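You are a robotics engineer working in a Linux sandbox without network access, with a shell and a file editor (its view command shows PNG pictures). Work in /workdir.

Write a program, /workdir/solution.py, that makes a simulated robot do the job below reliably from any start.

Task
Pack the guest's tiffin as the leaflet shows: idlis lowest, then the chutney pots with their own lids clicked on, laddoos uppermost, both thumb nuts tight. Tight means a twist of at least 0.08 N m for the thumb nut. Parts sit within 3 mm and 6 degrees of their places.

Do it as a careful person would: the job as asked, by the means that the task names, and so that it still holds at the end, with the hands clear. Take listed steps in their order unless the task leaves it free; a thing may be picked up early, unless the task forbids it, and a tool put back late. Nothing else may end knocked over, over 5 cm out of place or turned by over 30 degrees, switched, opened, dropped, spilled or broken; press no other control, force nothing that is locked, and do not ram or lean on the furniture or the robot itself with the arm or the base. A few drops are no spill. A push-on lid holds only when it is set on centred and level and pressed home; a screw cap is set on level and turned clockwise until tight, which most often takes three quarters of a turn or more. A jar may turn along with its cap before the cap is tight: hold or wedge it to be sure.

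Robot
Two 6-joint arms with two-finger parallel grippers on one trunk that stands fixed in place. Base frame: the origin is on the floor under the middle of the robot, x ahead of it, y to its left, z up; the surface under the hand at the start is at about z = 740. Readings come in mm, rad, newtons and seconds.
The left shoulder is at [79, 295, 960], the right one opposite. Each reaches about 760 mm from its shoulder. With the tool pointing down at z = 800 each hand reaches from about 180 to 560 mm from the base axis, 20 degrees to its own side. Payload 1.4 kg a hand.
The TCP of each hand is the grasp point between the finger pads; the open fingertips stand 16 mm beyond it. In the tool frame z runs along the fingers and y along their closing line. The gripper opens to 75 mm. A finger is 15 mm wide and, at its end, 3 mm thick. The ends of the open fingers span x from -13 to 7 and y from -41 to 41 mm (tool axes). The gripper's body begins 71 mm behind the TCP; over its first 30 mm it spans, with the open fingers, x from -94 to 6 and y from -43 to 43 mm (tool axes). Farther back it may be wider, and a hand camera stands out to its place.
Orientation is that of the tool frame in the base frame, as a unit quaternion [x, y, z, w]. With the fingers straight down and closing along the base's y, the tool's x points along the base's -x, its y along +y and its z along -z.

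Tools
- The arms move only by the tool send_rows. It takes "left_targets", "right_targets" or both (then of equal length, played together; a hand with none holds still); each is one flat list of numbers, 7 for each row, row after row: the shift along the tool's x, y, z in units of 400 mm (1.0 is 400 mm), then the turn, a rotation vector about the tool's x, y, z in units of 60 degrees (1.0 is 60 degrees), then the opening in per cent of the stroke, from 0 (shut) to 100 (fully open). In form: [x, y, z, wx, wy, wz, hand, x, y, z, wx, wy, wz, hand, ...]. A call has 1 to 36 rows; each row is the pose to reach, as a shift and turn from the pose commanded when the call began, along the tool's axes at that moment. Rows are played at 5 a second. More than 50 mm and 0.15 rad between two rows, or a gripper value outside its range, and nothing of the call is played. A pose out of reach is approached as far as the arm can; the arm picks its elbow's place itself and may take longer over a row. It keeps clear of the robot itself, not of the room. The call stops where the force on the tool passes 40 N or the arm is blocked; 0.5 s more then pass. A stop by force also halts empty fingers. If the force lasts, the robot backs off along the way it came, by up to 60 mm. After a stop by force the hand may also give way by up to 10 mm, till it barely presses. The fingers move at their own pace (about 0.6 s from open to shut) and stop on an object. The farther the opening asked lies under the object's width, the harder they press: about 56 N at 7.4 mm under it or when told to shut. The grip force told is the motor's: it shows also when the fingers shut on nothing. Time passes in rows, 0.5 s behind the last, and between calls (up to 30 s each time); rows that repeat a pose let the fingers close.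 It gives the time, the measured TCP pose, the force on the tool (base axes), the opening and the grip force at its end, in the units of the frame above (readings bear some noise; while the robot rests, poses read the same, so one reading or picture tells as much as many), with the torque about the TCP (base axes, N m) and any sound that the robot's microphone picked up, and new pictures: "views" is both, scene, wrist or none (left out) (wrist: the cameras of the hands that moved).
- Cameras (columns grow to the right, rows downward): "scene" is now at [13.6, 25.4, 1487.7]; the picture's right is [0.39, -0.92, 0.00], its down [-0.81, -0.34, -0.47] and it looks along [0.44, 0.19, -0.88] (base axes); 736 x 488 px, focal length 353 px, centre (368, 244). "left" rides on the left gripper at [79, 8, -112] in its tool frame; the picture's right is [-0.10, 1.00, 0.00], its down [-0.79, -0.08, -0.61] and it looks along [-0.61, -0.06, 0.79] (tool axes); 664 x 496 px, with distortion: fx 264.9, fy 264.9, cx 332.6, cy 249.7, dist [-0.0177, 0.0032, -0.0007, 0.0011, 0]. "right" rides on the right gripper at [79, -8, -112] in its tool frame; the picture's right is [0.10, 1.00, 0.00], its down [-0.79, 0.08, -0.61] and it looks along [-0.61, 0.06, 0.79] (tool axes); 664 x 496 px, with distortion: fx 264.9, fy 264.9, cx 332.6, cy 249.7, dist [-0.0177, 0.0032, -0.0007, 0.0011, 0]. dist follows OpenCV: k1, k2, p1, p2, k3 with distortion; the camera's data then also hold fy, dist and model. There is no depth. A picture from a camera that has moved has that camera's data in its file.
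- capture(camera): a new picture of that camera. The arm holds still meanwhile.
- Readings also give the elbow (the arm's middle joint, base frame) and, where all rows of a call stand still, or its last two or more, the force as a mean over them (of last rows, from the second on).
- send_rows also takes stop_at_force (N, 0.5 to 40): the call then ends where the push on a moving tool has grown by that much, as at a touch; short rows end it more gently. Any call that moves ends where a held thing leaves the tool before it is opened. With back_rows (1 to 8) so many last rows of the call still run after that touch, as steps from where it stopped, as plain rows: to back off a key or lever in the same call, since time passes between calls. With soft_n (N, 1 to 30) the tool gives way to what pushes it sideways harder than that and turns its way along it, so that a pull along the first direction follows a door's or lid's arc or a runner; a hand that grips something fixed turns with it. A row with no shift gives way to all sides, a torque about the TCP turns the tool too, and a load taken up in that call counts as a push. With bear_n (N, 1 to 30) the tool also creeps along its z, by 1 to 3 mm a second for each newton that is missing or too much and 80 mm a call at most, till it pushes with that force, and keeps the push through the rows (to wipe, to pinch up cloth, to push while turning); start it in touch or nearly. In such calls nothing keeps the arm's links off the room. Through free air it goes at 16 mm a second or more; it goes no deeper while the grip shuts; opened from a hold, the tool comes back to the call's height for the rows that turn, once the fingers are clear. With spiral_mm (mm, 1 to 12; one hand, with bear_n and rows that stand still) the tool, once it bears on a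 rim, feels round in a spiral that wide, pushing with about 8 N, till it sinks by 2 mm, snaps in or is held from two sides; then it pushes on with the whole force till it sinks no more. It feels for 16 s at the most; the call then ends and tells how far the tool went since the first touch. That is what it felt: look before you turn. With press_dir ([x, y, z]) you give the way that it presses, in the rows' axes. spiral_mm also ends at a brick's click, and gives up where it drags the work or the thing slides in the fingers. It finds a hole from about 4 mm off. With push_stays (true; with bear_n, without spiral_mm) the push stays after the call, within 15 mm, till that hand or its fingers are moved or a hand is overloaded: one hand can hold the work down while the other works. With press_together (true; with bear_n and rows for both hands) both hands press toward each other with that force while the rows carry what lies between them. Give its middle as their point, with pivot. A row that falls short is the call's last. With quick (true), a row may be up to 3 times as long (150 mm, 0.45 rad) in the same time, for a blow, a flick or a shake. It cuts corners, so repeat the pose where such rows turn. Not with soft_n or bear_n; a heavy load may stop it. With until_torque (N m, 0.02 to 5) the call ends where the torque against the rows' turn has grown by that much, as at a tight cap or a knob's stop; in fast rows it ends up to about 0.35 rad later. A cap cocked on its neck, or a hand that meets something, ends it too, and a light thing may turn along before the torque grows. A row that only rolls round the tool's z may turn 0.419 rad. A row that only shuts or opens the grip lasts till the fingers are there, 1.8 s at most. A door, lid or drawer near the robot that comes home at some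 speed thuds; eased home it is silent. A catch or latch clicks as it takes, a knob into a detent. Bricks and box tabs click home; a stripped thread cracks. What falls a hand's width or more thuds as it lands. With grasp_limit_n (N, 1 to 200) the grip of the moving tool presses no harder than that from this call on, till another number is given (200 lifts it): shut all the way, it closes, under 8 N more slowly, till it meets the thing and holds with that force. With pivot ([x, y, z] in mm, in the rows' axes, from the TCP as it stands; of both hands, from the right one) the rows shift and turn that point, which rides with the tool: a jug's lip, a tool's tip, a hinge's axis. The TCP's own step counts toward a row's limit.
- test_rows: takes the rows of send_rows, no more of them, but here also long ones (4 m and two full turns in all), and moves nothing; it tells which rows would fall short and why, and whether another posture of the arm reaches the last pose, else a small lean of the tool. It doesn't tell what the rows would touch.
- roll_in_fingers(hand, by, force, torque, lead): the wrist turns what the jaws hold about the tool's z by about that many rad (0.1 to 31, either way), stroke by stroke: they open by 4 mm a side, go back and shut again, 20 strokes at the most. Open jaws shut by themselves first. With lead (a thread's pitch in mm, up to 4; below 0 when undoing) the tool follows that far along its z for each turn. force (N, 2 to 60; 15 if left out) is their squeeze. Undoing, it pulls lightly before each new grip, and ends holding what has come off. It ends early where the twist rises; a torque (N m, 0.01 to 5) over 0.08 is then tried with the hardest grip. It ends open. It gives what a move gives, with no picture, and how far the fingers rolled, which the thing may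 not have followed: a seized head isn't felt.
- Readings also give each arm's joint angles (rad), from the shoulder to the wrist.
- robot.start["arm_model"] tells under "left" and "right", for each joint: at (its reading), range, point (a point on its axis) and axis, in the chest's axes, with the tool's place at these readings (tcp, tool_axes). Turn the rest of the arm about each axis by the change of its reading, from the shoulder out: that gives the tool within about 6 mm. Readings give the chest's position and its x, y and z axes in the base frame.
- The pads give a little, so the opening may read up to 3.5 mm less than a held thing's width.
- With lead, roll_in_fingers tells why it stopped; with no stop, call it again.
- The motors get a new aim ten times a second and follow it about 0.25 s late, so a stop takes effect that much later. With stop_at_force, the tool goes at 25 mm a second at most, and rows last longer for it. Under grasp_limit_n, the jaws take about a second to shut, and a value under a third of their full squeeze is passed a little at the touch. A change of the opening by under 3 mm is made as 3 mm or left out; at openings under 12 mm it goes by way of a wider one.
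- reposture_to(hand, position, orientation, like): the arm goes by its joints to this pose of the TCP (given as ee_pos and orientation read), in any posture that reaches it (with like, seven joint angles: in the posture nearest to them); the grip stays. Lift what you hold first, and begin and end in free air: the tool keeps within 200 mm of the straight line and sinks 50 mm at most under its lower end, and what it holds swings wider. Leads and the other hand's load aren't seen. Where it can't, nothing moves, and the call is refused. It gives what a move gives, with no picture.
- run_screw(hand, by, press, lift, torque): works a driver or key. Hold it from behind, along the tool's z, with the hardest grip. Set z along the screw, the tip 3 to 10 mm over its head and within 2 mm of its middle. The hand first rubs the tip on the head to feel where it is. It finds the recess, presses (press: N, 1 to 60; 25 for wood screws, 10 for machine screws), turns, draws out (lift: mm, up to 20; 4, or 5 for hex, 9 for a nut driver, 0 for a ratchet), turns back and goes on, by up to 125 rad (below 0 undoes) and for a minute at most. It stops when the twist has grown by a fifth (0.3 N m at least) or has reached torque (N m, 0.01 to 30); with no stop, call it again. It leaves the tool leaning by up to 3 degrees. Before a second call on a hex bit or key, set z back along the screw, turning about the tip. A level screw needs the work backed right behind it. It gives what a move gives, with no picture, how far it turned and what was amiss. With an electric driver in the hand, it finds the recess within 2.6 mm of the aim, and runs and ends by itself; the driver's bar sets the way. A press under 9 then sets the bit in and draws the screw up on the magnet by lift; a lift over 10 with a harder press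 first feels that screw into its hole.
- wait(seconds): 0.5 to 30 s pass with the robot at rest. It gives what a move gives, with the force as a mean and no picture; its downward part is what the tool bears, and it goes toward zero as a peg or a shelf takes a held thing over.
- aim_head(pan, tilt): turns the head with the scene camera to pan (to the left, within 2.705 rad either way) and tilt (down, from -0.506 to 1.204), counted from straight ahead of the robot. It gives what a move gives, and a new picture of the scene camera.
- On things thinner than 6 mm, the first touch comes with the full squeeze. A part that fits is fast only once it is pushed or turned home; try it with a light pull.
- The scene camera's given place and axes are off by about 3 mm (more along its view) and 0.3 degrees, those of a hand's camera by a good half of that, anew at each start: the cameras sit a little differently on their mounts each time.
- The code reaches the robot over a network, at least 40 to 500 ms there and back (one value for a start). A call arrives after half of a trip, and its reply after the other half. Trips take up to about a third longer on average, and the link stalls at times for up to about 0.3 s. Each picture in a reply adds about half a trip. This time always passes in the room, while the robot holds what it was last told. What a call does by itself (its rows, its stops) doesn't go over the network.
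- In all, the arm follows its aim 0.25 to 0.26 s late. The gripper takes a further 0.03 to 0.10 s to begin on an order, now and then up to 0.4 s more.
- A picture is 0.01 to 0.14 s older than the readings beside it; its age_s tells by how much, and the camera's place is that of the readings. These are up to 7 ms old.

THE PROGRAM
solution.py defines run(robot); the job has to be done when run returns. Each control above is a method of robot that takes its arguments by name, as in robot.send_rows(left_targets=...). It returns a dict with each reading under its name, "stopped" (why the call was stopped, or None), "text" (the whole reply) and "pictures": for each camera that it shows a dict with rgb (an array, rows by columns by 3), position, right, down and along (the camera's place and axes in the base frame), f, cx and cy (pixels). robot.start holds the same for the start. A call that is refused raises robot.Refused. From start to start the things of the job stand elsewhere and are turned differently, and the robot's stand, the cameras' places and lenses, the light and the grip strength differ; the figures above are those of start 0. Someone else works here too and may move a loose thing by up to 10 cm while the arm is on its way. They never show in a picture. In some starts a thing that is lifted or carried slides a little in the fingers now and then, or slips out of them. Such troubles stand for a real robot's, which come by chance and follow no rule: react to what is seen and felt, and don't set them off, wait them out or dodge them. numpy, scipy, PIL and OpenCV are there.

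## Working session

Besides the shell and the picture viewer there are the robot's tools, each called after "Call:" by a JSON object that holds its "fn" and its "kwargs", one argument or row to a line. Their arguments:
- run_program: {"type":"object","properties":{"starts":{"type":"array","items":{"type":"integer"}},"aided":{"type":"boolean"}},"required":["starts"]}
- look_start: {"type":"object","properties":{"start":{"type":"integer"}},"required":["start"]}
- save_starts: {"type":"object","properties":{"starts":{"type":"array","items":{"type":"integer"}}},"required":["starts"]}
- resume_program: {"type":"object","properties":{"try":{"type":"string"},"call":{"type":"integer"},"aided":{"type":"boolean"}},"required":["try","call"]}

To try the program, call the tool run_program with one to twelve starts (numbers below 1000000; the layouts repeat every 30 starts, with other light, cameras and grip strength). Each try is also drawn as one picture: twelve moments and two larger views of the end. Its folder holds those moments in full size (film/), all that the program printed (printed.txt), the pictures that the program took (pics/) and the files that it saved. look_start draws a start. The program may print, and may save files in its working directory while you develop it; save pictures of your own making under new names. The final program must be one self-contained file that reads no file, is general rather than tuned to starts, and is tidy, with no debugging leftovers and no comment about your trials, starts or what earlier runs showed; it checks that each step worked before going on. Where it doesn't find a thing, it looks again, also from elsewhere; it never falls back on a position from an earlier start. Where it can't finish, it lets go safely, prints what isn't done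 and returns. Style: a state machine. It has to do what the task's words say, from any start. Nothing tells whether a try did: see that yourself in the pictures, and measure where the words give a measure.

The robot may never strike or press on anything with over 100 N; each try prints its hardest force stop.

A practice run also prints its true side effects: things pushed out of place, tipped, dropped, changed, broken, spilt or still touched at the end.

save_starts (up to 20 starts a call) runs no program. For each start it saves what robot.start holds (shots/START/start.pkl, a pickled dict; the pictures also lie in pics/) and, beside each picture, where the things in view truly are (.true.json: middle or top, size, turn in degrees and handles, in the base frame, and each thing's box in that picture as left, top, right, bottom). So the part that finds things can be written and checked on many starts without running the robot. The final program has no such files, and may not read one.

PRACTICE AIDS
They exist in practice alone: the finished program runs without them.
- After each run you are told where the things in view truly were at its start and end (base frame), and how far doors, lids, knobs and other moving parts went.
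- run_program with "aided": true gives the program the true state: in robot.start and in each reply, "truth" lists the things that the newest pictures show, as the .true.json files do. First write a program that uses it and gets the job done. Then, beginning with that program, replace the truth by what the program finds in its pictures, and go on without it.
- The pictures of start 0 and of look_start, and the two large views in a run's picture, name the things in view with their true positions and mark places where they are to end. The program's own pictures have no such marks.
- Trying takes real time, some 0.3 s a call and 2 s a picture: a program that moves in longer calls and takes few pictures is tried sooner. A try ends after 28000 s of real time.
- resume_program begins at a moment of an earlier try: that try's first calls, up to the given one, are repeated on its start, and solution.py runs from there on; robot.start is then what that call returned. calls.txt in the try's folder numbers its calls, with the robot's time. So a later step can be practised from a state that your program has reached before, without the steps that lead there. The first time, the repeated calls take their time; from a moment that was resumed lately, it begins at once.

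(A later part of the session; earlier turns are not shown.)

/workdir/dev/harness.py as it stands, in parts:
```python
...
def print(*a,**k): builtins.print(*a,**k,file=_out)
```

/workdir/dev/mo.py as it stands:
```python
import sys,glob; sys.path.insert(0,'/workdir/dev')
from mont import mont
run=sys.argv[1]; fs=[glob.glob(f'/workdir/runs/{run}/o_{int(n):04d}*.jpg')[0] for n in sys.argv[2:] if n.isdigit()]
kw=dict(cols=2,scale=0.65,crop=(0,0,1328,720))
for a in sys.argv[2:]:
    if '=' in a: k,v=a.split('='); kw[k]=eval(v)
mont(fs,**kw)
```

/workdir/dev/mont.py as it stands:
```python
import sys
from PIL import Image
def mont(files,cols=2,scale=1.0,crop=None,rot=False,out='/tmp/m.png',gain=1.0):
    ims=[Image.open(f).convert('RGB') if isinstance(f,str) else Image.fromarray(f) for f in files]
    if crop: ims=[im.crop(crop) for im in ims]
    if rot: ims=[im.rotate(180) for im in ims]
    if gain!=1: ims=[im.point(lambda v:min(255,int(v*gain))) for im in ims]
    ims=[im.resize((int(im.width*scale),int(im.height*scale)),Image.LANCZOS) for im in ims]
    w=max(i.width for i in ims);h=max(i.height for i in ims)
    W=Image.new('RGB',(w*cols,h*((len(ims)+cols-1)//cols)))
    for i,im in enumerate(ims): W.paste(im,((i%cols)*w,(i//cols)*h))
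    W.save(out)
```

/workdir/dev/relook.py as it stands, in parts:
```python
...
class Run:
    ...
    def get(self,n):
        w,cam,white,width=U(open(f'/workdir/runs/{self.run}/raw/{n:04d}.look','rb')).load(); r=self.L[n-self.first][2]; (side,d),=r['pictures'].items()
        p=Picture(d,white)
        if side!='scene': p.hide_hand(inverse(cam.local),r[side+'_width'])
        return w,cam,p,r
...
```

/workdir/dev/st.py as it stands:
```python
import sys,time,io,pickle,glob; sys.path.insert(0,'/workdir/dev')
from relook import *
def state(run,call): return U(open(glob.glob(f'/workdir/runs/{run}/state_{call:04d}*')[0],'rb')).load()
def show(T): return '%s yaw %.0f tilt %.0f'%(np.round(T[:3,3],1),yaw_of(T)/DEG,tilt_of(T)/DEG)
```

Call:
{"fn": "run_program", "kwargs": {
  "starts": [90,91,93,96,97,98,100,101,102,104,105,109],
  "aided": true
}}

```text
start 90: the program ran to its end; ended at 803 s after 347 calls; force stops 0; side effects: none; picture: runs/030_start90/film.png
truly, at the start (base frame, mm): tiffin frame middle [457.0, 213.0, 823.0], turned -178.0 degrees; tiffin tin middle [296.0, 358.0, 763.0], turned -86.0 degrees; tiffin tin middle [390.0, 548.0, 763.0], turned 75.0 degrees; tiffin tin middle [445.0, 365.0, 763.0], turned -90.0 degrees; tiffin lid middle [611.0, 510.0, 752.0], turned 160.0 degrees; tiffin handle middle [317.0, 153.0, 761.0], turned -98.0 degrees; small idli middle [516.0, -49.0, 754.0], turned -89.0 degrees; small idli middle [518.0, -129.0, 754.0], turned -89.0 degrees; small idli middle [520.0, -209.0, 754.0], turned -89.0 degrees; laddoo middle [440.0, -33.0, 759.0], turned -89.0 degrees; laddoo middle [441.0, -98.0, 759.0], turned -89.0 degrees; laddoo middle [443.0, -163.0, 759.0], turned -89.0 degrees; laddoo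 middle [445.0, -228.0, 759.0], turned -89.0 degrees; green chutney pot middle [292.0, -209.0, 754.0], turned 111.0 degrees; red chutney pot middle [284.0, -137.0, 754.0], turned -10.0 degrees; thumb nut middle [356.0, -89.0, 746.0], turned 149.0 degrees
truly, at the end (base frame, mm): tiffin frame middle [343.0, 49.0, 823.0], turned -102.0 degrees; tiffin tin middle [296.0, 358.0, 763.0], turned -86.0 degrees; tiffin tin middle [390.0, 548.0, 763.0], turned 75.0 degrees; tiffin tin middle [341.0, 49.0, 768.0], turned -102.0 degrees; tiffin lid middle [611.0, 510.0, 752.0], turned 160.0 degrees; tiffin handle middle [369.0, -225.0, 761.0], turned -90.0 degrees; small idli middle [516.0, -49.0, 754.0], turned -89.0 degrees; small idli middle [333.0, 73.0, 759.0], turned 93.0 degrees; small idli middle [325.0, 27.0, 759.0], turned -180.0 degrees; laddoo middle [440.0, -33.0, 759.0], turned -89.0 degrees; laddoo middle [441.0, -98.0, 759.0], turned -89.0 degrees; laddoo middle [443.0, -163.0, 759.0], turned -89.0 degrees; laddoo middle [444.0, -228.0, 759.0], turned -89.0 degrees; green chutney pot middle [292.0, -209.0, 754.0], turned 111.0 degrees; red chutney pot middle [284.0, -137.0, 754.0], turned -10.0 degrees; thumb nut middle [356.0, -89.0, 746.0], turned 149.0 degrees

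start 91: the program ran to its end; ended at 2596 s after 1248 calls; force stops 0; side effects: none; picture: runs/030_start91/film.png
truly, at the start (base frame, mm): tiffin frame middle [508.0, 150.0, 823.0], turned -151.0 degrees; tiffin tin middle [342.0, 396.0, 763.0], turned -93.0 degrees; tiffin tin middle [412.0, 663.0, 763.0], turned -169.0 degrees; tiffin tin middle [552.0, 339.0, 763.0], turned 46.0 degrees; tiffin lid middle [603.0, 578.0, 752.0], turned -38.0 degrees; tiffin handle middle [339.0, 220.0, 761.0], turned -93.0 degrees; small idli middle [620.0, -8.0, 754.0], turned -87.0 degrees; small idli middle [624.0, -88.0, 754.0], turned -87.0 degrees; small idli middle [628.0, -168.0, 754.0], turned -87.0 degrees; laddoo middle [543.0, 6.0, 759.0], turned -87.0 degrees; laddoo middle [546.0, -59.0, 759.0], turned -87.0 degrees; laddoo middle [549.0, -124.0, 759.0], turned -87.0 degrees; laddoo middle [552.0, -188.0, 759.0], turned -87.0 degrees; green chutney pot middle [396.0, -97.0, 754.0], turned -135.0 degrees; red chutney pot middle [266.0, -143.0, 754.0], turned -39.0 degrees; thumb nut middle [334.0, 74.0, 746.0], turned -64.0 degrees
truly, at the end (base frame, mm): tiffin frame middle [335.0, -5.0, 823.0], turned -109.0 degrees; tiffin tin middle [335.0, -6.0, 768.0], turned -109.0 degrees; tiffin tin middle [335.0, -5.0, 808.0], turned 71.0 degrees; tiffin tin middle [334.0, -5.0, 848.0], turned -110.0 degrees; tiffin lid middle [333.0, -5.0, 877.0], turned 71.0 degrees; tiffin handle middle [335.0, -6.0, 911.0], turned -109.0 degrees; thumb nut middle [314.0, -66.0, 901.0], turned -121.0 degrees; thumb nut middle [355.0, 56.0, 901.0], turned -147.0 degrees

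start 93: the program ran to its end; ended at 1459 s after 708 calls; force stops 0; side effects: none; picture: runs/030_start93/film.png
truly, at the start (base frame, mm): tiffin frame middle [435.0, 156.0, 823.0], turned -81.0 degrees; tiffin tin middle [345.0, 353.0, 763.0], turned -79.0 degrees; tiffin tin middle [306.0, 572.0, 763.0], turned 40.0 degrees; tiffin tin middle [518.0, 402.0, 763.0], turned 0.0 degrees; tiffin lid middle [619.0, 567.0, 752.0], turned 96.0 degrees; tiffin handle middle [269.0, 218.0, 761.0], turned -2.0 degrees; small idli middle [550.0, -59.0, 754.0], turned -100.0 degrees; small idli middle [536.0, -137.0, 754.0], turned -100.0 degrees; small idli middle [521.0, -216.0, 754.0], turned -100.0 degrees; laddoo middle [478.0, -27.0, 759.0], turned -100.0 degrees; laddoo middle [467.0, -91.0, 759.0], turned -100.0 degrees; laddoo middle [455.0, -155.0, 759.0], turned -100.0 degrees; laddoo middle [443.0, -219.0, 759.0], turned -100.0 degrees; green chutney pot middle [262.0, -243.0, 754.0], turned 68.0 degrees; red chutney pot middle [302.0, -160.0, 754.0], turned 97.0 degrees; thumb nut middle [279.0, -24.0, 746.0], turned 30.0 degrees
truly, at the end (base frame, mm): tiffin frame middle [342.0, 4.0, 823.0], turned -109.0 degrees; tiffin tin middle [342.0, 4.0, 808.0], turned -110.0 degrees; tiffin tin middle [306.0, 572.0, 763.0], turned 40.0 degrees; tiffin tin middle [342.0, 3.0, 768.0], turned -109.0 degrees; tiffin lid middle [619.0, 567.0, 752.0], turned 96.0 degrees; tiffin handle middle [269.0, 218.0, 761.0], turned -2.0 degrees; laddoo middle [478.0, -27.0, 759.0], turned -100.0 degrees; laddoo middle [467.0, -91.0, 759.0], turned -100.0 degrees; laddoo middle [455.0, -155.0, 759.0], turned -100.0 degrees; laddoo middle [443.0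, -219.0, 759.0], turned -100.0 degrees; red chutney pot middle [363.0, -5.0, 803.0], turned -31.0 degrees; thumb nut middle [310.0, 150.0, 746.0], turned 29.0 degrees; thumb nut middle [584.0, 82.0, 746.0], turned -81.0 degrees; green pot lid middle [320.0, 10.0, 815.0], turned -62.0 degrees; red pot lid middle [223.0, -43.0, 745.0], turned -92.0 degrees

start 96: the program ran to its end; ended at 2280 s after 1073 calls; force stops 0; side effects: none; picture: runs/030_start96/film.png
truly, at the start (base frame, mm): tiffin frame middle [480.0, 104.0, 823.0], turned 93.0 degrees; tiffin tin middle [355.0, 336.0, 763.0], turned -11.0 degrees; tiffin tin middle [363.0, 520.0, 763.0], turned -129.0 degrees; tiffin tin middle [550.0, 285.0, 763.0], turned 96.0 degrees; tiffin lid middle [592.0, 512.0, 752.0], turned 17.0 degrees; tiffin handle middle [329.0, 160.0, 761.0], turned -28.0 degrees; small idli middle [552.0, -44.0, 754.0], turned -90.0 degrees; small idli middle [553.0, -124.0, 754.0], turned -90.0 degrees; small idli middle [554.0, -204.0, 754.0], turned -90.0 degrees; laddoo middle [476.0, -27.0, 759.0], turned -90.0 degrees; laddoo middle [477.0, -92.0, 759.0], turned -90.0 degrees; laddoo middle [477.0, -157.0, 759.0], turned -90.0 degrees; laddoo middle [478.0, -222.0, 759.0], turned -90.0 degrees; green chutney pot middle [585.0, 74.0, 754.0], turned -89.0 degrees; red chutney pot middle [274.0, -198.0, 754.0], turned 20.0 degrees; thumb nut middle [306.0, -138.0, 746.0], turned 72.0 degrees
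truly, at the end (base frame, mm): tiffin frame middle [315.0, -4.0, 823.0], turned 74.0 degrees; tiffin tin middle [316.0, -4.0, 768.0], turned -106.0 degrees; tiffin tin middle [316.0, -4.0, 808.0], turned 74.0 degrees; tiffin tin middle [316.0, -4.0, 848.0], turned -106.0 degrees; tiffin lid middle [315.0, -4.0, 877.0], turned -106.0 degrees; tiffin handle middle [315.0, -4.0, 911.0], turned -106.0 degrees; thumb nut middle [333.0, 57.0, 901.0], turned -73.0 degrees; thumb nut middle [297.0, -65.0, 901.0], turned 174.0 degrees

start 97: the program ran to its end; ended at 2392 s after 1135 calls; force stops 0; side effects: none; picture: runs/030_start97/film.png
truly, at the start (base frame, mm): tiffin frame middle [468.0, 173.0, 823.0], turned 58.0 degrees; tiffin tin middle [384.0, 380.0, 763.0], turned -55.0 degrees; tiffin tin middle [389.0, 647.0, 763.0], turned 105.0 degrees; tiffin tin middle [563.0, 361.0, 763.0], turned -83.0 degrees; tiffin lid middle [627.0, 562.0, 752.0], turned -103.0 degrees; tiffin handle middle [322.0, 125.0, 761.0], turned 83.0 degrees; small idli middle [630.0, 5.0, 754.0], turned -91.0 degrees; small idli middle [628.0, -75.0, 754.0], turned -91.0 degrees; small idli middle [627.0, -155.0, 754.0], turned -91.0 degrees; laddoo middle [554.0, 25.0, 759.0], turned -91.0 degrees; laddoo middle [553.0, -40.0, 759.0], turned -91.0 degrees; laddoo middle [552.0, -105.0, 759.0], turned -91.0 degrees; laddoo middle [550.0, -170.0, 759.0], turned -91.0 degrees; green chutney pot middle [337.0, -149.0, 754.0], turned 3.0 degrees; red chutney pot middle [501.0, -270.0, 754.0], turned 146.0 degrees; thumb nut middle [435.0, -137.0, 746.0], turned -56.0 degrees
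truly, at the end (base frame, mm): tiffin frame middle [364.0, -20.0, 823.0], turned 66.0 degrees; tiffin tin middle [363.0, -19.0, 768.0], turned -114.0 degrees; tiffin tin middle [363.0, -19.0, 808.0], turned -114.0 degrees; tiffin tin middle [364.0, -19.0, 848.0], turned -114.0 degrees; tiffin lid middle [364.0, -19.0, 877.0], turned 66.0 degrees; tiffin handle middle [363.0, -19.0, 911.0], turned 66.0 degrees; thumb nut middle [338.0, -78.0, 901.0], turned 171.0 degrees; thumb nut middle [390.0, 39.0, 901.0], turned 100.0 degrees

start 98: the program ran to its end; ended at 2918 s after 1235 calls; force stops 0; side effects: none; picture: runs/030_start98/film.png
truly, at the start (base frame, mm): tiffin frame middle [478.0, 124.0, 823.0], turned -9.0 degrees; tiffin tin middle [293.0, 287.0, 763.0], turned 97.0 degrees; tiffin tin middle [245.0, 478.0, 763.0], turned -130.0 degrees; tiffin tin middle [467.0, 342.0, 763.0], turned 11.0 degrees; tiffin lid middle [527.0, 542.0, 752.0], turned 16.0 degrees; tiffin handle middle [269.0, 126.0, 761.0], turned -5.0 degrees; small idli middle [512.0, -25.0, 754.0], turned -90.0 degrees; small idli middle [512.0, -105.0, 754.0], turned -90.0 degrees; small idli middle [512.0, -185.0, 754.0], turned -90.0 degrees; laddoo middle [436.0, -7.0, 759.0], turned -90.0 degrees; laddoo middle [436.0, -72.0, 759.0], turned -90.0 degrees; laddoo middle [436.0, -137.0, 759.0], turned -90.0 degrees; laddoo middle [436.0, -202.0, 759.0], turned -90.0 degrees; green chutney pot middle [319.0, -293.0, 754.0], turned -101.0 degrees; red chutney pot middle [247.0, -12.0, 754.0], turned -51.0 degrees; thumb nut middle [356.0, 40.0, 746.0], turned -117.0 degrees
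truly, at the end (base frame, mm): tiffin frame middle [311.0, -70.0, 823.0], turned -94.0 degrees; tiffin tin middle [312.0, -70.0, 808.0], turned -93.0 degrees; tiffin tin middle [311.0, -70.0, 848.0], turned 86.0 degrees; tiffin tin middle [311.0, -71.0, 768.0], turned -93.0 degrees; tiffin lid middle [312.0, -70.0, 877.0], turned 87.0 degrees; tiffin handle middle [311.0, -70.0, 911.0], turned 87.0 degrees; thumb nut middle [315.0, -6.0, 901.0], turned 102.0 degrees; thumb nut middle [307.0, -134.0, 901.0], turned 56.0 degrees

start 100: the program ran to its end; ended at 2640 s after 1207 calls; force stops 0; side effects: none; picture: runs/030_start100/film.png
truly, at the start (base frame, mm): tiffin frame middle [527.0, 169.0, 823.0], turned -141.0 degrees; tiffin tin middle [352.0, 371.0, 763.0], turned -92.0 degrees; tiffin tin middle [403.0, 605.0, 763.0], turned -121.0 degrees; tiffin tin middle [498.0, 354.0, 763.0], turned -85.0 degrees; tiffin lid middle [666.0, 570.0, 752.0], turned 63.0 degrees; tiffin handle middle [400.0, 127.0, 761.0], turned -91.0 degrees; small idli middle [577.0, -9.0, 754.0], turned -90.0 degrees; small idli middle [577.0, -89.0, 754.0], turned -90.0 degrees; small idli middle [578.0, -169.0, 754.0], turned -90.0 degrees; laddoo middle [501.0, 8.0, 759.0], turned -90.0 degrees; laddoo middle [501.0, -57.0, 759.0], turned -90.0 degrees; laddoo middle [501.0, -122.0, 759.0], turned -90.0 degrees; laddoo middle [502.0, -187.0, 759.0], turned -90.0 degrees; green chutney pot middle [335.0, -40.0, 754.0], turned -119.0 degrees; red chutney pot middle [357.0, -107.0, 754.0], turned -17.0 degrees; thumb nut middle [388.0, -269.0, 746.0], turned 12.0 degrees
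truly, at the end (base frame, mm): tiffin frame middle [318.0, -59.0, 823.0], turned 88.0 degrees; tiffin tin middle [318.0, -60.0, 808.0], turned 88.0 degrees; tiffin tin middle [317.0, -60.0, 848.0], turned 88.0 degrees; tiffin tin middle [318.0, -60.0, 768.0], turned -92.0 degrees; tiffin lid middle [318.0, -60.0, 877.0], turned -92.0 degrees; tiffin handle middle [318.0, -57.0, 912.0], turned -92.0 degrees; thumb nut middle [320.0, 5.0, 896.0], turned -40.0 degrees; thumb nut middle [316.0, -123.0, 907.0], turned 147.0 degrees

start 101: the program ran to its end; ended at 2320 s after 1050 calls; force stops 0; side effects: none; picture: runs/030_start101/film.png
truly, at the start (base frame, mm): tiffin frame middle [475.0, 99.0, 823.0], turned -178.0 degrees; tiffin tin middle [342.0, 301.0, 763.0], turned -104.0 degrees; tiffin tin middle [337.0, 517.0, 763.0], turned -126.0 degrees; tiffin tin middle [550.0, 258.0, 763.0], turned -96.0 degrees; tiffin lid middle [537.0, 505.0, 752.0], turned 68.0 degrees; tiffin handle middle [312.0, 127.0, 761.0], turned -62.0 degrees; small idli middle [589.0, -116.0, 754.0], turned -96.0 degrees; small idli middle [581.0, -195.0, 754.0], turned -96.0 degrees; small idli middle [573.0, -275.0, 754.0], turned -96.0 degrees; laddoo middle [515.0, -90.0, 759.0], turned -96.0 degrees; laddoo middle [509.0, -155.0, 759.0], turned -96.0 degrees; laddoo middle [503.0, -220.0, 759.0], turned -96.0 degrees; laddoo middle [496.0, -284.0, 759.0], turned -96.0 degrees; green chutney pot middle [295.0, -83.0, 754.0], turned -70.0 degrees; red chutney pot middle [396.0, -319.0, 754.0], turned -121.0 degrees; thumb nut middle [394.0, -185.0, 746.0], turned -128.0 degrees
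truly, at the end (base frame, mm): tiffin frame middle [339.0, -63.0, 823.0], turned 70.0 degrees; tiffin tin middle [338.0, -63.0, 808.0], turned 70.0 degrees; tiffin tin middle [338.0, -64.0, 768.0], turned 71.0 degrees; tiffin tin middle [339.0, -63.0, 848.0], turned -109.0 degrees; tiffin lid middle [339.0, -63.0, 877.0], turned -110.0 degrees; tiffin handle middle [338.0, -63.0, 911.0], turned -109.0 degrees; thumb nut middle [360.0, -2.0, 901.0], turned -148.0 degrees; thumb nut middle [317.0, -123.0, 901.0], turned 115.0 degrees

start 102: the program ran to its end; ended at 2441 s after 1085 calls; force stops 0; side effects: none; picture: runs/030_start102/film.png
truly, at the start (base frame, mm): tiffin frame middle [475.0, 140.0, 823.0], turned -90.0 degrees; tiffin tin middle [344.0, 337.0, 763.0], turned -73.0 degrees; tiffin tin middle [376.0, 529.0, 763.0], turned 49.0 degrees; tiffin tin middle [536.0, 338.0, 763.0], turned -77.0 degrees; tiffin lid middle [619.0, 530.0, 752.0], turned 16.0 degrees; tiffin handle middle [310.0, 159.0, 761.0], turned -100.0 degrees; small idli middle [562.0, -75.0, 754.0], turned -90.0 degrees; small idli middle [562.0, -155.0, 754.0], turned -90.0 degrees; small idli middle [562.0, -235.0, 754.0], turned -90.0 degrees; laddoo middle [486.0, -57.0, 759.0], turned -90.0 degrees; laddoo middle [486.0, -122.0, 759.0], turned -90.0 degrees; laddoo middle [486.0, -187.0, 759.0], turned -90.0 degrees; laddoo middle [486.0, -252.0, 759.0], turned -90.0 degrees; green chutney pot middle [266.0, -18.0, 754.0], turned 129.0 degrees; red chutney pot middle [431.0, -372.0, 754.0], turned -52.0 degrees; thumb nut middle [370.0, 144.0, 746.0], turned 32.0 degrees
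truly, at the end (base frame, mm): tiffin frame middle [339.0, -23.0, 823.0], turned -110.0 degrees; tiffin tin middle [339.0, -23.0, 768.0], turned -110.0 degrees; tiffin tin middle [339.0, -24.0, 808.0], turned -110.0 degrees; tiffin tin middle [340.0, -24.0, 848.0], turned -110.0 degrees; tiffin lid middle [339.0, -24.0, 877.0], turned -110.0 degrees; tiffin handle middle [340.0, -24.0, 911.0], turned -110.0 degrees; thumb nut middle [361.0, 37.0, 901.0], turned 3.0 degrees; thumb nut middle [317.0, -84.0, 901.0], turned 58.0 degrees

start 104: the program ran to its end; ended at 3299 s after 1291 calls; force stops 0; side effects: none; picture: runs/030_start104/film.png
truly, at the start (base frame, mm): tiffin frame middle [460.0, 140.0, 823.0], turned -92.0 degrees; tiffin tin middle [337.0, 353.0, 763.0], turned -94.0 degrees; tiffin tin middle [396.0, 566.0, 763.0], turned 108.0 degrees; tiffin tin middle [556.0, 326.0, 763.0], turned -65.0 degrees; tiffin lid middle [740.0, 406.0, 752.0], turned 138.0 degrees; tiffin handle middle [296.0, 142.0, 761.0], turned 113.0 degrees; small idli middle [565.0, -71.0, 754.0], turned -82.0 degrees; small idli middle [575.0, -150.0, 754.0], turned -82.0 degrees; small idli middle [586.0, -230.0, 754.0], turned -82.0 degrees; laddoo middle [487.0, -63.0, 759.0], turned -82.0 degrees; laddoo middle [496.0, -127.0, 759.0], turned -82.0 degrees; laddoo middle [504.0, -192.0, 759.0], turned -82.0 degrees; laddoo middle [513.0, -256.0, 759.0], turned -82.0 degrees; green chutney pot middle [582.0, 152.0, 754.0], turned -136.0 degrees; red chutney pot middle [446.0, -384.0, 754.0], turned -130.0 degrees; thumb nut middle [549.0, 64.0, 746.0], turned -46.0 degrees
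truly, at the end (base frame, mm): tiffin frame middle [337.0, -38.0, 823.0], turned -106.0 degrees; tiffin tin middle [337.0, -39.0, 808.0], turned 74.0 degrees; tiffin tin middle [337.0, -39.0, 768.0], turned -106.0 degrees; tiffin tin middle [337.0, -38.0, 848.0], turned -106.0 degrees; tiffin lid middle [337.0, -39.0, 877.0], turned 74.0 degrees; tiffin handle middle [337.0, -39.0, 912.0], turned 75.0 degrees; thumb nut middle [319.0, -100.0, 901.0], turned -132.0 degrees; thumb nut middle [355.0, 23.0, 901.0], turned 119.0 degrees

start 105: the program ran to its end; ended at 2871 s after 1213 calls; force stops 0; side effects: none; picture: runs/030_start105/film.png
truly, at the start (base frame, mm): tiffin frame middle [444.0, 85.0, 823.0], turned -84.0 degrees; tiffin tin middle [277.0, 288.0, 763.0], turned -159.0 degrees; tiffin tin middle [377.0, 528.0, 763.0], turned -33.0 degrees; tiffin tin middle [440.0, 277.0, 763.0], turned -84.0 degrees; tiffin lid middle [610.0, 406.0, 752.0], turned 110.0 degrees; tiffin handle middle [290.0, 129.0, 761.0], turned 21.0 degrees; small idli middle [553.0, -173.0, 754.0], turned -99.0 degrees; small idli middle [540.0, -252.0, 754.0], turned -99.0 degrees; small idli middle [528.0, -331.0, 754.0], turned -99.0 degrees; laddoo middle [480.0, -144.0, 759.0], turned -99.0 degrees; laddoo middle [470.0, -208.0, 759.0], turned -99.0 degrees; laddoo middle [460.0, -272.0, 759.0], turned -99.0 degrees; laddoo middle [450.0, -337.0, 759.0], turned -99.0 degrees; green chutney pot middle [318.0, 51.0, 754.0], turned 146.0 degrees; red chutney pot middle [284.0, -270.0, 754.0], turned -57.0 degrees; thumb nut middle [365.0, -98.0, 746.0], turned -5.0 degrees
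truly, at the end (base frame, mm): tiffin frame middle [304.0, -12.0, 823.0], turned -97.0 degrees; tiffin tin middle [305.0, -13.0, 848.0], turned 83.0 degrees; tiffin tin middle [304.0, -12.0, 808.0], turned 83.0 degrees; tiffin tin middle [304.0, -13.0, 768.0], turned -97.0 degrees; tiffin lid middle [305.0, -13.0, 877.0], turned -97.0 degrees; tiffin handle middle [304.0, -12.0, 911.0], turned 82.0 degrees; thumb nut middle [296.0, -76.0, 901.0], turned -73.0 degrees; thumb nut middle [312.0, 51.0, 901.0], turned -147.0 degrees

start 109: the program ran to its end; ended at 2299 s after 1047 calls; force stops 0; side effects: none; picture: runs/030_start109/film.png
truly, at the start (base frame, mm): tiffin frame middle [460.0, 124.0, 823.0], turned 119.0 degrees; tiffin tin middle [250.0, 328.0, 763.0], turned -86.0 degrees; tiffin tin middle [254.0, 520.0, 763.0], turned -2.0 degrees; tiffin tin middle [420.0, 345.0, 763.0], turned 76.0 degrees; tiffin lid middle [458.0, 552.0, 752.0], turned 3.0 degrees; tiffin handle middle [193.0, 135.0, 761.0], turned -83.0 degrees; small idli middle [510.0, -97.0, 754.0], turned -100.0 degrees; small idli middle [497.0, -176.0, 754.0], turned -100.0 degrees; small idli middle [483.0, -255.0, 754.0], turned -100.0 degrees; laddoo middle [438.0, -67.0, 759.0], turned -100.0 degrees; laddoo middle [427.0, -131.0, 759.0], turned -100.0 degrees; laddoo middle [416.0, -195.0, 759.0], turned -100.0 degrees; laddoo middle [405.0, -259.0, 759.0], turned -100.0 degrees; green chutney pot middle [277.0, 204.0, 754.0], turned -91.0 degrees; red chutney pot middle [260.0, 73.0, 754.0], turned 32.0 degrees; thumb nut middle [269.0, -208.0, 746.0], turned 30.0 degrees
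truly, at the end (base frame, mm): tiffin frame middle [322.0, -44.0, 823.0], turned 100.0 degrees; tiffin tin middle [322.0, -45.0, 808.0], turned -81.0 degrees; tiffin tin middle [321.0, -44.0, 848.0], turned 100.0 degrees; tiffin tin middle [322.0, -45.0, 768.0], turned 99.0 degrees; tiffin lid middle [322.0, -43.0, 877.0], turned 100.0 degrees; tiffin handle middle [321.0, -43.0, 911.0], turned -80.0 degrees; thumb nut middle [332.0, -107.0, 901.0], turned -69.0 degrees; thumb nut middle [311.0, 19.0, 901.0], turned 3.0 degrees
```

```bash
cd /workdir && for r in runs/030_*; do echo "== $r $(grep -c probe $r/out.txt) probes"; grep -E "^Setback|Error|Not done" $r/out.txt | cut -c1-110 | uniq -c | head -14; done
```

```text
== runs/030_start100 5 probes
      1 Setback: the idli does not sit right
      1 Setback: the red pot does not sit right
      1 Setback: no clear way for the right hand
      1 Setback: the right hand was stopped: stopped in row 23 (right hand): the held thing left the tool; the command
      6 Setback: the thumb nut does not sit right
      1 Setback: the fingers missed the nut
      2 Not done: tightening a thumb nut
== runs/030_start101 0 probes
      1 Setback: the idli does not sit right
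== runs/030_start102 0 probes
      1 Setback: the idli does not sit right
      1 Setback: no clear way for the left hand
== runs/030_start104 2 probes
      2 Setback: the idli does not sit right
      1 Setback: the fingers do not get down to the idli
      1 Setback: the idli has moved
      1 Setback: the idli does not sit right
== runs/030_start105 0 probes
      1 Setback: the thumb nut has moved
      2 Setback: the idli does not sit right
      1 Setback: the green pot does not sit right
      1 Setback: the red pot does not sit right
== runs/030_start109 0 probes
      1 Setback: the idli does not sit right
      1 Setback: the green pot is not to be seen
== runs/030_start90 0 probes
      1 Setback: the idli is not to be seen
      1 Setback: the idli does not sit right
      1 Setback: the fingers do not get down to the idli
      2 Setback: the idli does not sit right
      1 Setback: the fingers do not get down to the idli
      2 Setback: the idli does not sit right
      1 Setback: the fingers do not get down to the idli
      1 Setback: the idli does not sit right
      2 Not done: putting in the idli
      1 Not done: putting in the tin
      1 Not done: putting in the green pot
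      1 Not done: putting in the red pot
      1 Not done: putting in the green pot lid
      1 Not done: putting in the red pot lid
== runs/030_start91 1 probes
      1 Setback: the idli does not sit right
      1 Setback: the fingers do not get down to the idli
      1 Setback: the idli does not sit right
      1 Setback: the fingers do not get down to the idli
      3 Setback: the idli does not sit right
== runs/030_start93 0 probes
      3 Setback: the idli does not sit right
      1 Setback: the fingers do not get down to the idli
      1 Setback: the idli does not sit right
      8 Setback: the fingers do not get down to the red pot lid
      1 Not done: putting in the red pot lid
      1 Not done: putting in the tin
      4 Not done: putting in the laddoo
      1 Not done: putting in the lid
      1 Not done: putting in the handle
      2 Not done: putting in the thumb nut
      2 Not done: tightening a thumb nut
== runs/030_start96 0 probes
      1 Setback: the idli does not sit right
      1 Setback: the fingers do not get down to the red pot lid
== runs/030_start97 0 probes
      1 Setback: the idli does not sit right
      1 Setback: no clear way for the left hand
== runs/030_start98 0 probes
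      3 Setback: the idli does not sit right
      1 Setback: the red pot does not sit right
      1 Setback: no clear way for the right hand
```

```bash
cd /workdir && awk '/== put_in step 16/,0' runs/030_start100/out.txt | grep -E "==|stroke|RESULT|STOP|heard|Setback" | cut -c1-120 | awk '{printf "%s; ", $0} /==/{print ""}' | sed 's/  */ /g; s/stroke //g; s/False //g; s/turns //g' | cut -c1-900
```

```text
#806 == put_in step 16 handle; 
#825 == check step 16 handle; 
 RESULT handle [ -0. -0. 150.1] yaw 0.5 tilt 0.5 off [-0. -0. -0.3]; RESULT handle [ -0. -0. 150.1] yaw 0.5 tilt 0.5 off [-0. -0. -0.3]; #829 == choose step 17 thumb nut; 
#829 == fetch step 17 thumb nut; 
#840 == put_in step 17 thumb nut; 
 #841 STOP stopped in row 23 (right hand): the held thing left the tool; the commanded pose is now the measured one; #841 heard: thud; Setback: the right hand was stopped: stopped in row 23 (right hand): the held thing left the tool; the commanded pose is; #841 == recover step 17 thumb nut; 
#846 == choose step 17 thumb nut; 
#846 == fetch step 17 thumb nut; 
#857 == put_in step 17 thumb nut; 
#881 == check step 17 thumb nut; 
 RESULT thumb nut [ 65.1 -0.6 145.8] yaw -0.5 tilt 0.4 off [ 1. -0.6 -15.5]; RESULT thumb nut [ 65.3 -0.5 145.5] yaw -0.3 tilt 0.5 off [ 1.2 -0.5 -15.8]; Setback: the thumb nut does not sit right; #888 == choose step 17 thumb nut; 
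#888 == fetch step 17 thumb nut; 
#900 == put_in step 17 thumb nut; 
#930 == check step 17 thumb nut; 
 RESULT thumb nut [ 64.5 0.1 150.9] yaw -0.4 tilt 0.4 off [ 0.4 0.1 -10.4]; RESULT thumb nut [ 64.6 0. 150.7] yaw -0.4 tilt 0.4 off [ 0.5 0. -10.6]; Setback: the thumb nut does not sit right; #937 == choose step 17 thumb nut; 
#937 == fetch step 17 thumb nut; 
#948 == put_in step 17 thumb nut; 
#976 == check step 17 thumb nut; 
 RESULT thumb nut [ 62.3 1.5 150.9] yaw -0.2 tilt 0.7 off [ -1.8 1.5 -10.4]; RESULT thumb nut [ 65.2 0.1 147.6] yaw -0.2 tilt 0.9 off [ 1.1 0.1 -13.7]; Setback: the thumb nut does not sit right; #983 == choose step 17 thumb nut; 
#983 == fetch step 17 thumb nut; 
#994 == put_in step 17 thumb nut; 
#1022 == check step 17 thumb nut; 
 RESULT thumb nut [ 60.8 -0.8 152.7] yaw 0.0 tilt 0.8 off [-3.3 -0.8 -8.6]; RESULT thumb nut [ 65. 1.6 149.4] yaw 0.2 tilt 0.9 off [ 0.9 1.6 -11.9]; Setback: the thumb nut does not sit right; #1029 == choose step 17 thumb nut; 
#1029 == fetch step 17 thumb nut; 
#1044 == put_in step 17 thumb nut; 
#1086 == check step 17 thumb nut; 
 RESULT thumb nut [ 64.9 0.3 147.5] yaw 0.1 tilt 1.1 off [ 0.8 0.3 -13.8]; RESULT thumb nut [ 64.8 0.3 147.3] yaw 0.2 tilt 1.1 off [ 0.7 0.3 -14. ]; Setback: the thumb nut does not sit right; #1093 == choose step 17 thumb nut; 
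#1093 == fetch step 17 thumb nut; 
#1107 == put_in step 17 thumb nut; 
#1126 == check step 17 thumb nut; 
 RESULT thumb nut [ 64.4 -0.4 152. ] yaw 0.1 tilt 0.2 off [ 0.3 -0.4 -9.3]; RESULT thumb nut [ 64.4 -0.5 151.8] yaw 0.1 tilt 0.3 off [ 0.3 -0.5 -9.5]; Setback: the thumb nut does not sit right; #1133 == choose step 17 thumb nut; 
#1133 == fetch step 17 thumb nut; 
#1144 == put_in step 17 thumb nut; 
#1164 == check step 17 thumb nut; 
 RESULT thumb nut [ 64.5 -0. 156.3] yaw 0.1 tilt 0.3 off [ 0.4 -0. -5. ]; RESULT thumb nut [ 64.5 -0. 156.3] yaw 0.1 tilt 0.3 off [ 0.4 -0. -5. ]; #1168 == choose step 18 thumb nut; 
#1168 == fetch step 18 thumb nut; 
#1179 == put_in step 18 thumb nut; 
#1189 == check step 18 thumb nut; 
 RESULT thumb nut [-63.5 -0.6 161.2] yaw -0.0 tilt 0.5 off [ 0.6 -0.6 -0.1]; RESULT thumb nut [-63.5 -0.6 161.2] yaw -0.0 tilt 0.5 off [ 0.6 -0.6 -0.1]; #1193 == choose step 17 thumb nut; 
#1193 == tighten step 17 thumb nut; 
Setback: the fingers missed the nut; #1203 == recover step 17 thumb nut; 
#1206 == choose step 17 thumb nut; 
#1206 == finish step 17 thumb nut; 
```

```bash
cd /workdir && awk '/== put_in step 17/,/== fetch step 17 thumb nut XX/' runs/030_start100/out.txt | grep -v settle | sed -e 's/thumb nut//' -e 's/yaw [-0-9.]* //g' | cut -c1-175 | head -44;  cd dev; export OMP_NUM_THREADS=1; python3 - <<'E'
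from st import *
L=log('030_start100')
for n in range(838,890):
    T=[(t['name'][-6:],t['centre'],t['tilt']) for t in L[n][2].get('truth',[]) if t['name'] in('thumb nut','tiffin handle')]
    if T and n in (839,843,845,848,856,858,860,868,872,878,882,885): print(n,T)
E
python3 mo.py 030_start100 843 845 882 885
```

```text
#840 == put_in step 17 
   #841 STOP stopped in row 23 (right hand): the held thing left the tool; the commanded pose is now the measured one
   #841 heard: thud
Setback: the right hand was stopped: stopped in row 23 (right hand): the held thing left the tool; the commanded pose is now the measured one
#841 == recover step 17 
    #842 fingers 10.8 -> 11.2  F 0.1
  #844 look 4  1.00/1.00 [ 360.  -329.9  740. ] tilt 0.0 | truth [ 357. -331.  746.] tilt 180 z [740.0, 752.0]
  #846 look 1  1.00/1.00 [ 359.5 -330.3  740. ] tilt 0.0 | truth [ 357. -331.  746.] tilt 180 z [740.0, 752.0]
#846 == choose step 17 
   plan right  [ 359.5 -330.3  740. ] tilt 0.0 pitch 8 to [321.4   5.8 900.9] tilt 0.1 2.3s
#846 == fetch step 17 
    #847 fingers 37.0 -> 37.1  F 0.1
  #849 look 2  0.96/1.00 [ 359.8 -330.   740.1] tilt 0.0 | truth [ 357. -331.  746.] tilt 180 z [740.0, 752.0]
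  #851 look 2  1.00/1.00 [ 359.7 -330.   740. ] tilt 0.0 | truth [ 357. -331.  746.] tilt 180 z [740.0, 752.0]
    #854 fingers 0.0 -> 22.7  F 16.0
  #857 look 1  1.00/0.48 [ 357.2 -329.1  752.6] tilt 0.3 | truth [ 355. -330.  758.] tilt 179 z [752.0, 764.0] inhand [-0.  -0.1  0.   0.1  0.1 -0. ]
#857 == put_in step 17 
  #859 look 4  1.00/0.50 [321.6   4.4 946. ] tilt 0.5 | truth [320.   3. 952.] tilt 179 z [946.0, 959.0] inhand [ 0.  -0.  -0.  -0.   0.1  0.1]
  #861 look 4  1.00/0.50 [321.6   6.  908. ] tilt 0.5 | truth [320.   4. 915.] tilt 179 z [909.0, 921.0] inhand [-0.1  0.2 -0.  -0.1 -0.   0.1]
  #865 look 4  1.00/0.50 [320.4   5.9 906.7] tilt 0.2 | truth [319.   4. 914.] tilt 180 z [908.0, 920.0] inhand [ 0.   0.1  0.   0.  -0.   0. ]
  #869 look 4  1.00/0.50 [320.4   5.9 908.6] tilt 0.1 | truth [319.   4. 916.] tilt 180 z [910.0, 922.0] inhand [-0.1  0.   0.  -0.1  0.   0. ]
  #874 look 4  1.00/0.48 [320.1   5.8 903.7] tilt 0.9 | truth [318.   4. 911.] tilt 179 z [905.0, 918.0] inhand [ 0.  -0.1  0.   0.  -0.   0. ]
  #876 look 3  0.83/0.50 [321.6   7.5 894.2] tilt 0.4 | truth [320.   5. 902.] tilt 179 z [895.0, 908.0] inhand [ 0.   0.2  0.  -0.2  0.   0.1]
    #880 fingers 32.0 -> 31.7  F 0.1
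#881 == check step 17 
  #882 look 4  0.91/0.71 [319.5   3.4 890.1] tilt 0.4 | truth [320.   5. 892.] tilt 175 z [884.0, 899.0]
  #885 look 4  1.00/1.00 [321.2   6.4 885.4] tilt 0.5 | truth [320.   5. 892.] tilt 175 z [884.0, 899.0]
   RESULT  [ 65.1  -0.6 145.8] tilt 0.4 off [  1.   -0.6 -15.5]
  #888 look 5  1.00/1.00 [321.3   6.6 885.1] tilt 0.5 | truth [320.   5. 892.] tilt 175 z [884.0, 899.0]
   RESULT  [ 65.3  -0.5 145.5] tilt 0.5 off [  1.2  -0.5 -15.8]
Setback: the  does not sit right
#888 == choose step 17 
   plan right  [321.3   6.6 885.1] tilt 0.5 pitch 8 to [320.8   5.4 900.9] tilt 0.0 1.0s
#888 == fetch step 17 
    #889 fingers 27.0 -> 26.6  F 0.0
  #891 look 4  0.97/0.60 [321.3   6.6 885.2] tilt 0.5 | truth [320.   5. 892.] tilt 175 z [884.0, 899.0]
  #893 look 4  1.00/0.38 [321.3   6.7 884.9] tilt 0.6 | truth [320.   5. 892.] tilt 175 z [884.0, 899.0]
    #896 fingers 0.0 -> 23.0  F 14.4
  #899 look 4  1.00/0.33 [321.1   6.7 897. ] tilt 0.5 | truth [320.   5. 904.] tilt 175 z [897.0, 912.0] inhand [-0.   0.2 -0.  -0.5 -0.1  0.2]
#900 == put_in step 17 
  #902 look 3  1.00/0.50 [318.5   7.4 943.5] tilt 1.2 | truth [317.   6. 951.] tilt 175 z [944.0, 959.0] inhand [-0.   0.9 -0.  -0.3  0.1  0.5]
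  #904 look 3  1.00/0.50 [321.    5.6 905.6] tilt 0.7 | truth [319.   4. 913.] tilt 176 z [906.0, 921.0] inhand [ 0.1  0.6  0.  -0.1  0.   0.1]
  #907 look 3  1.00/0.50 [320.8   5.4 907.9] tilt 0.6 | truth [319.   3. 916.] tilt 176 z [909.0, 923.0] inhand [-0.1  0.4 -0.  -0.   0.   0.1]
  #909 look 3  1.00/0.50 [321.2   5.4 909.2] tilt 0.4 | truth [319.   3. 917.] tilt 177 z [910.0, 924.0] inhand [-0.   0.2 -0.  -0.   0.   0. ]
839 [('handle', [318.0, -60.0, 911.0], 0), ('mb nut', [386.0, -269.0, 758.0], 0)]
843 [('handle', [318.0, -60.0, 911.0], 0), ('mb nut', [357.0, -331.0, 746.0], 180)]
845 [('handle', [318.0, -60.0, 911.0], 0), ('mb nut', [357.0, -331.0, 746.0], 180)]
848 [('handle', [318.0, -60.0, 911.0], 0), ('mb nut', [357.0, -331.0, 746.0], 180)]
856 [('handle', [318.0, -60.0, 911.0], 0), ('mb nut', [355.0, -330.0, 758.0], 179)]
858 [('handle', [318.0, -60.0, 911.0], 0), ('mb nut', [320.0, 3.0, 952.0], 179)]
860 [('handle', [318.0, -60.0, 911.0], 0), ('mb nut', [320.0, 4.0, 915.0], 179)]
868 [('handle', [318.0, -60.0, 911.0], 0), ('mb nut', [319.0, 4.0, 916.0], 180)]
872 [('handle', [318.0, -60.0, 911.0], 0), ('mb nut', [319.0, 5.0, 917.0], 180)]
878 [('handle', [318.0, -60.0, 911.0], 0), ('mb nut', [320.0, 5.0, 901.0], 180)]
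882 [('handle', [318.0, -55.0, 913.0], 10), ('mb nut', [320.0, 5.0, 892.0], 175)]
885 [('handle', [318.0, -55.0, 913.0], 10), ('mb nut', [320.0, 5.0, 892.0], 175)]Traceback (most recent call last):
  File "/workdir/dev/mo.py", line 3, in <module>
    run=sys.argv[1]; fs=[glob.glob(f'/workdir/runs/{run}/o_{int(n):04d}*.jpg')[0] for n in sys.argv[2:] if n.isdigit()]
                         ~~~~~~~~~~~~~~~~~~~~~~~~~~~~~~~~~~~~~~~~~~~~~~~~~~~~~^^^
IndexError: list index out of range
```

View /tmp/m.png

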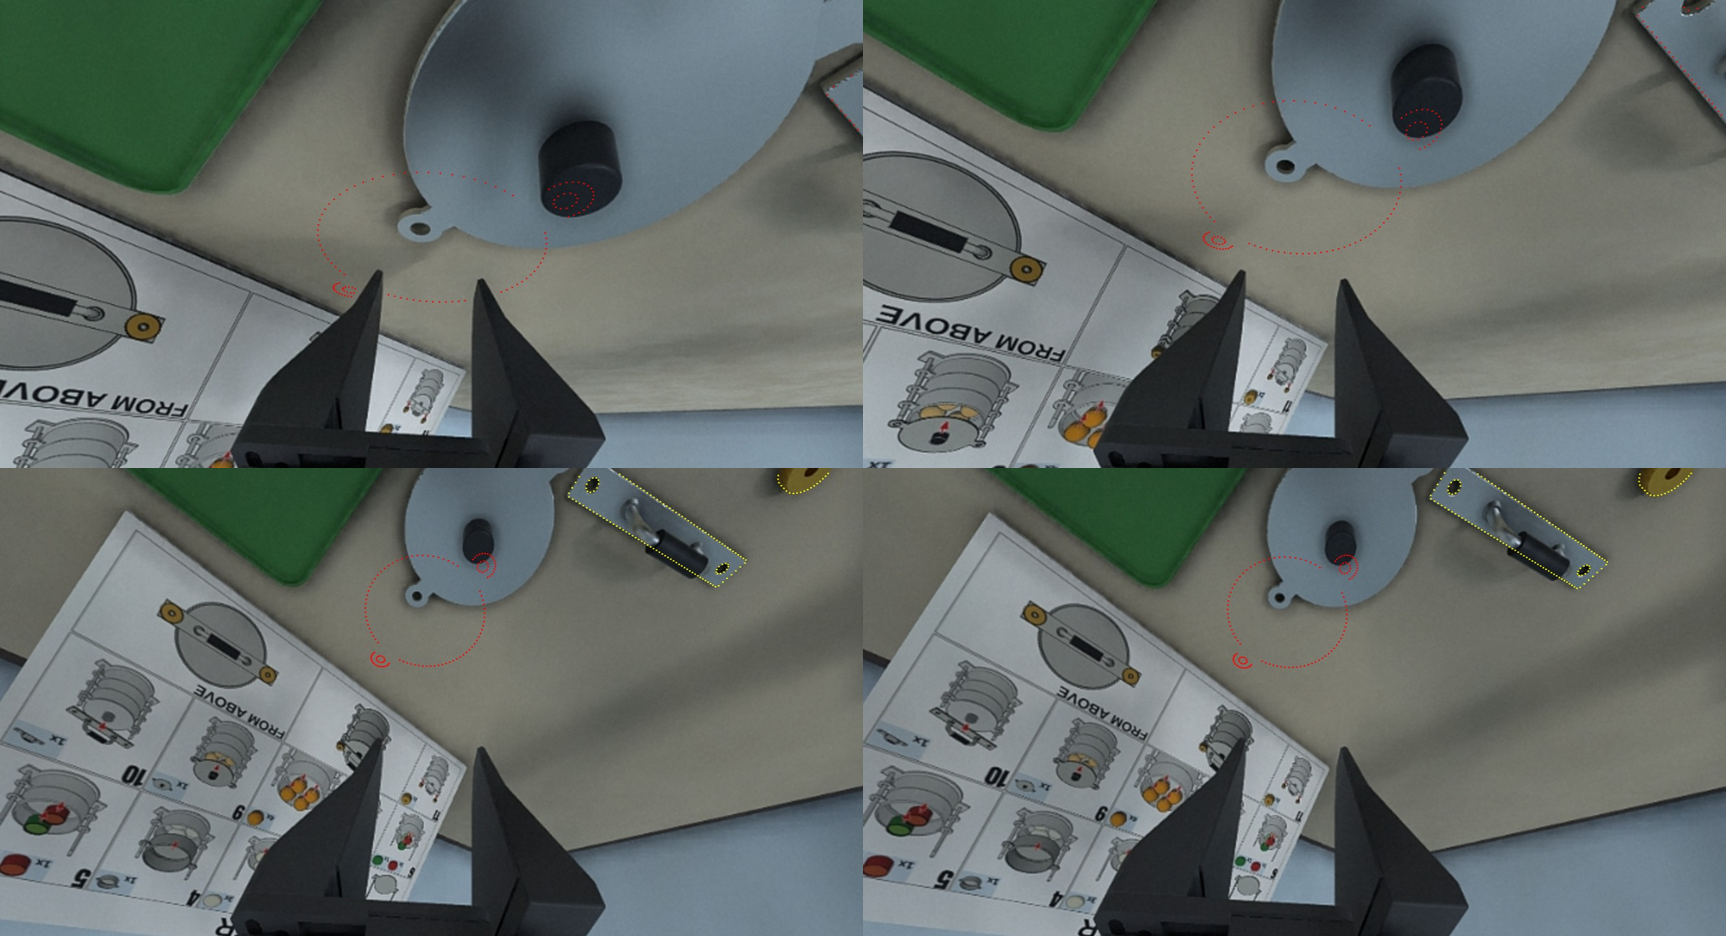

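```bash
cd /workdir && awk '/held thing left/,0' runs/026_start37/out.txt | grep -v settle | sed -e 's/thumb nut//' -e 's/yaw [-0-9.]* //g' | cut -c1-150 | grep -E "RESULT|==|stroke|STOP|Setback|truth" | sed -n '8,40p' | cut -c1-120
```

```text
  #566 look 8  0.81/1.00 [ 313.9 -398.9  740.1] tilt 0.0 | truth [ 312. -399.  746.] tilt 180 z [740.0, 752.0]
  #572 look 8  1.00/0.46 [ 311.2 -399.4  753.9] tilt 0.3 | truth [ 310. -399.  759.] tilt 180 z [753.0, 765.0] inhand [-
#572 == put_in step 7 
  #574 look 13  1.00/0.46 [352.7 -80.7 943. ] tilt 0.6 | truth [351. -82. 948.] tilt 179 z [942.0, 954.0] inhand [ 0.   
  #576 look 13  0.91/0.46 [351.  -80.5 910.9] tilt 0.4 | truth [349. -82. 916.] tilt 180 z [910.0, 922.0] inhand [-0.1 -
  #580 look 13  1.00/0.46 [351.1 -80.1 909.5] tilt 0.9 | truth [349. -81. 915.] tilt 180 z [909.0, 921.0] inhand [-0.2 -
  #582 look 13  1.00/0.46 [350.8 -78.5 905.8] tilt 0.6 | truth [348. -79. 912.] tilt 179 z [905.0, 918.0] inhand [-0.1 -
  #584 look 13  1.00/0.46 [350.5 -78.3 905.8] tilt 1.1 | truth [349. -79. 912.] tilt 179 z [905.0, 918.0] inhand [-0.2 -
  #586 look 13  1.00/0.46 [350.9 -78.5 905.9] tilt 0.7 | truth [349. -80. 912.] tilt 179 z [905.0, 918.0] inhand [-0.2 -
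  #588 look 14  1.00/0.46 [350.4 -79.3 913. ] tilt 0.5 | truth [348. -80. 919.] tilt 179 z [912.0, 925.0] inhand [-0.1 -
  #592 look 14  0.95/0.46 [350.4 -79.6 910.7] tilt 0.6 | truth [348. -80. 916.] tilt 179 z [910.0, 922.0] inhand [-0.1 -
  #596 look 13  0.86/0.46 [352.6 -80.4 910.7] tilt 0.5 | truth [351. -81. 916.] tilt 179 z [910.0, 923.0] inhand [-0.2 -
  #601 look 14  0.82/0.46 [351.8 -81.1 901.3] tilt 0.4 | truth [350. -82. 907.] tilt 179 z [901.0, 913.0] inhand [-0.1  
#606 == check step 7 
  #607 look 14  0.69/1.00 [351.1 -77.7 897.2] tilt 1.3 | truth [350. -82. 896.] tilt 175 z [889.0, 903.0]
  #610 look 14  1.00/1.00 [352.3 -81.1 895.7] tilt 5.7 | truth [350. -82. 896.] tilt 175 z [889.0, 903.0]
   RESULT  [-62.9   0.1 155.1] tilt 5.5 off [ 1.2  0.1 -6.2]
#610 == choose step 6 
#610 == tighten step 6 
Setback: the fingers missed the nut
```

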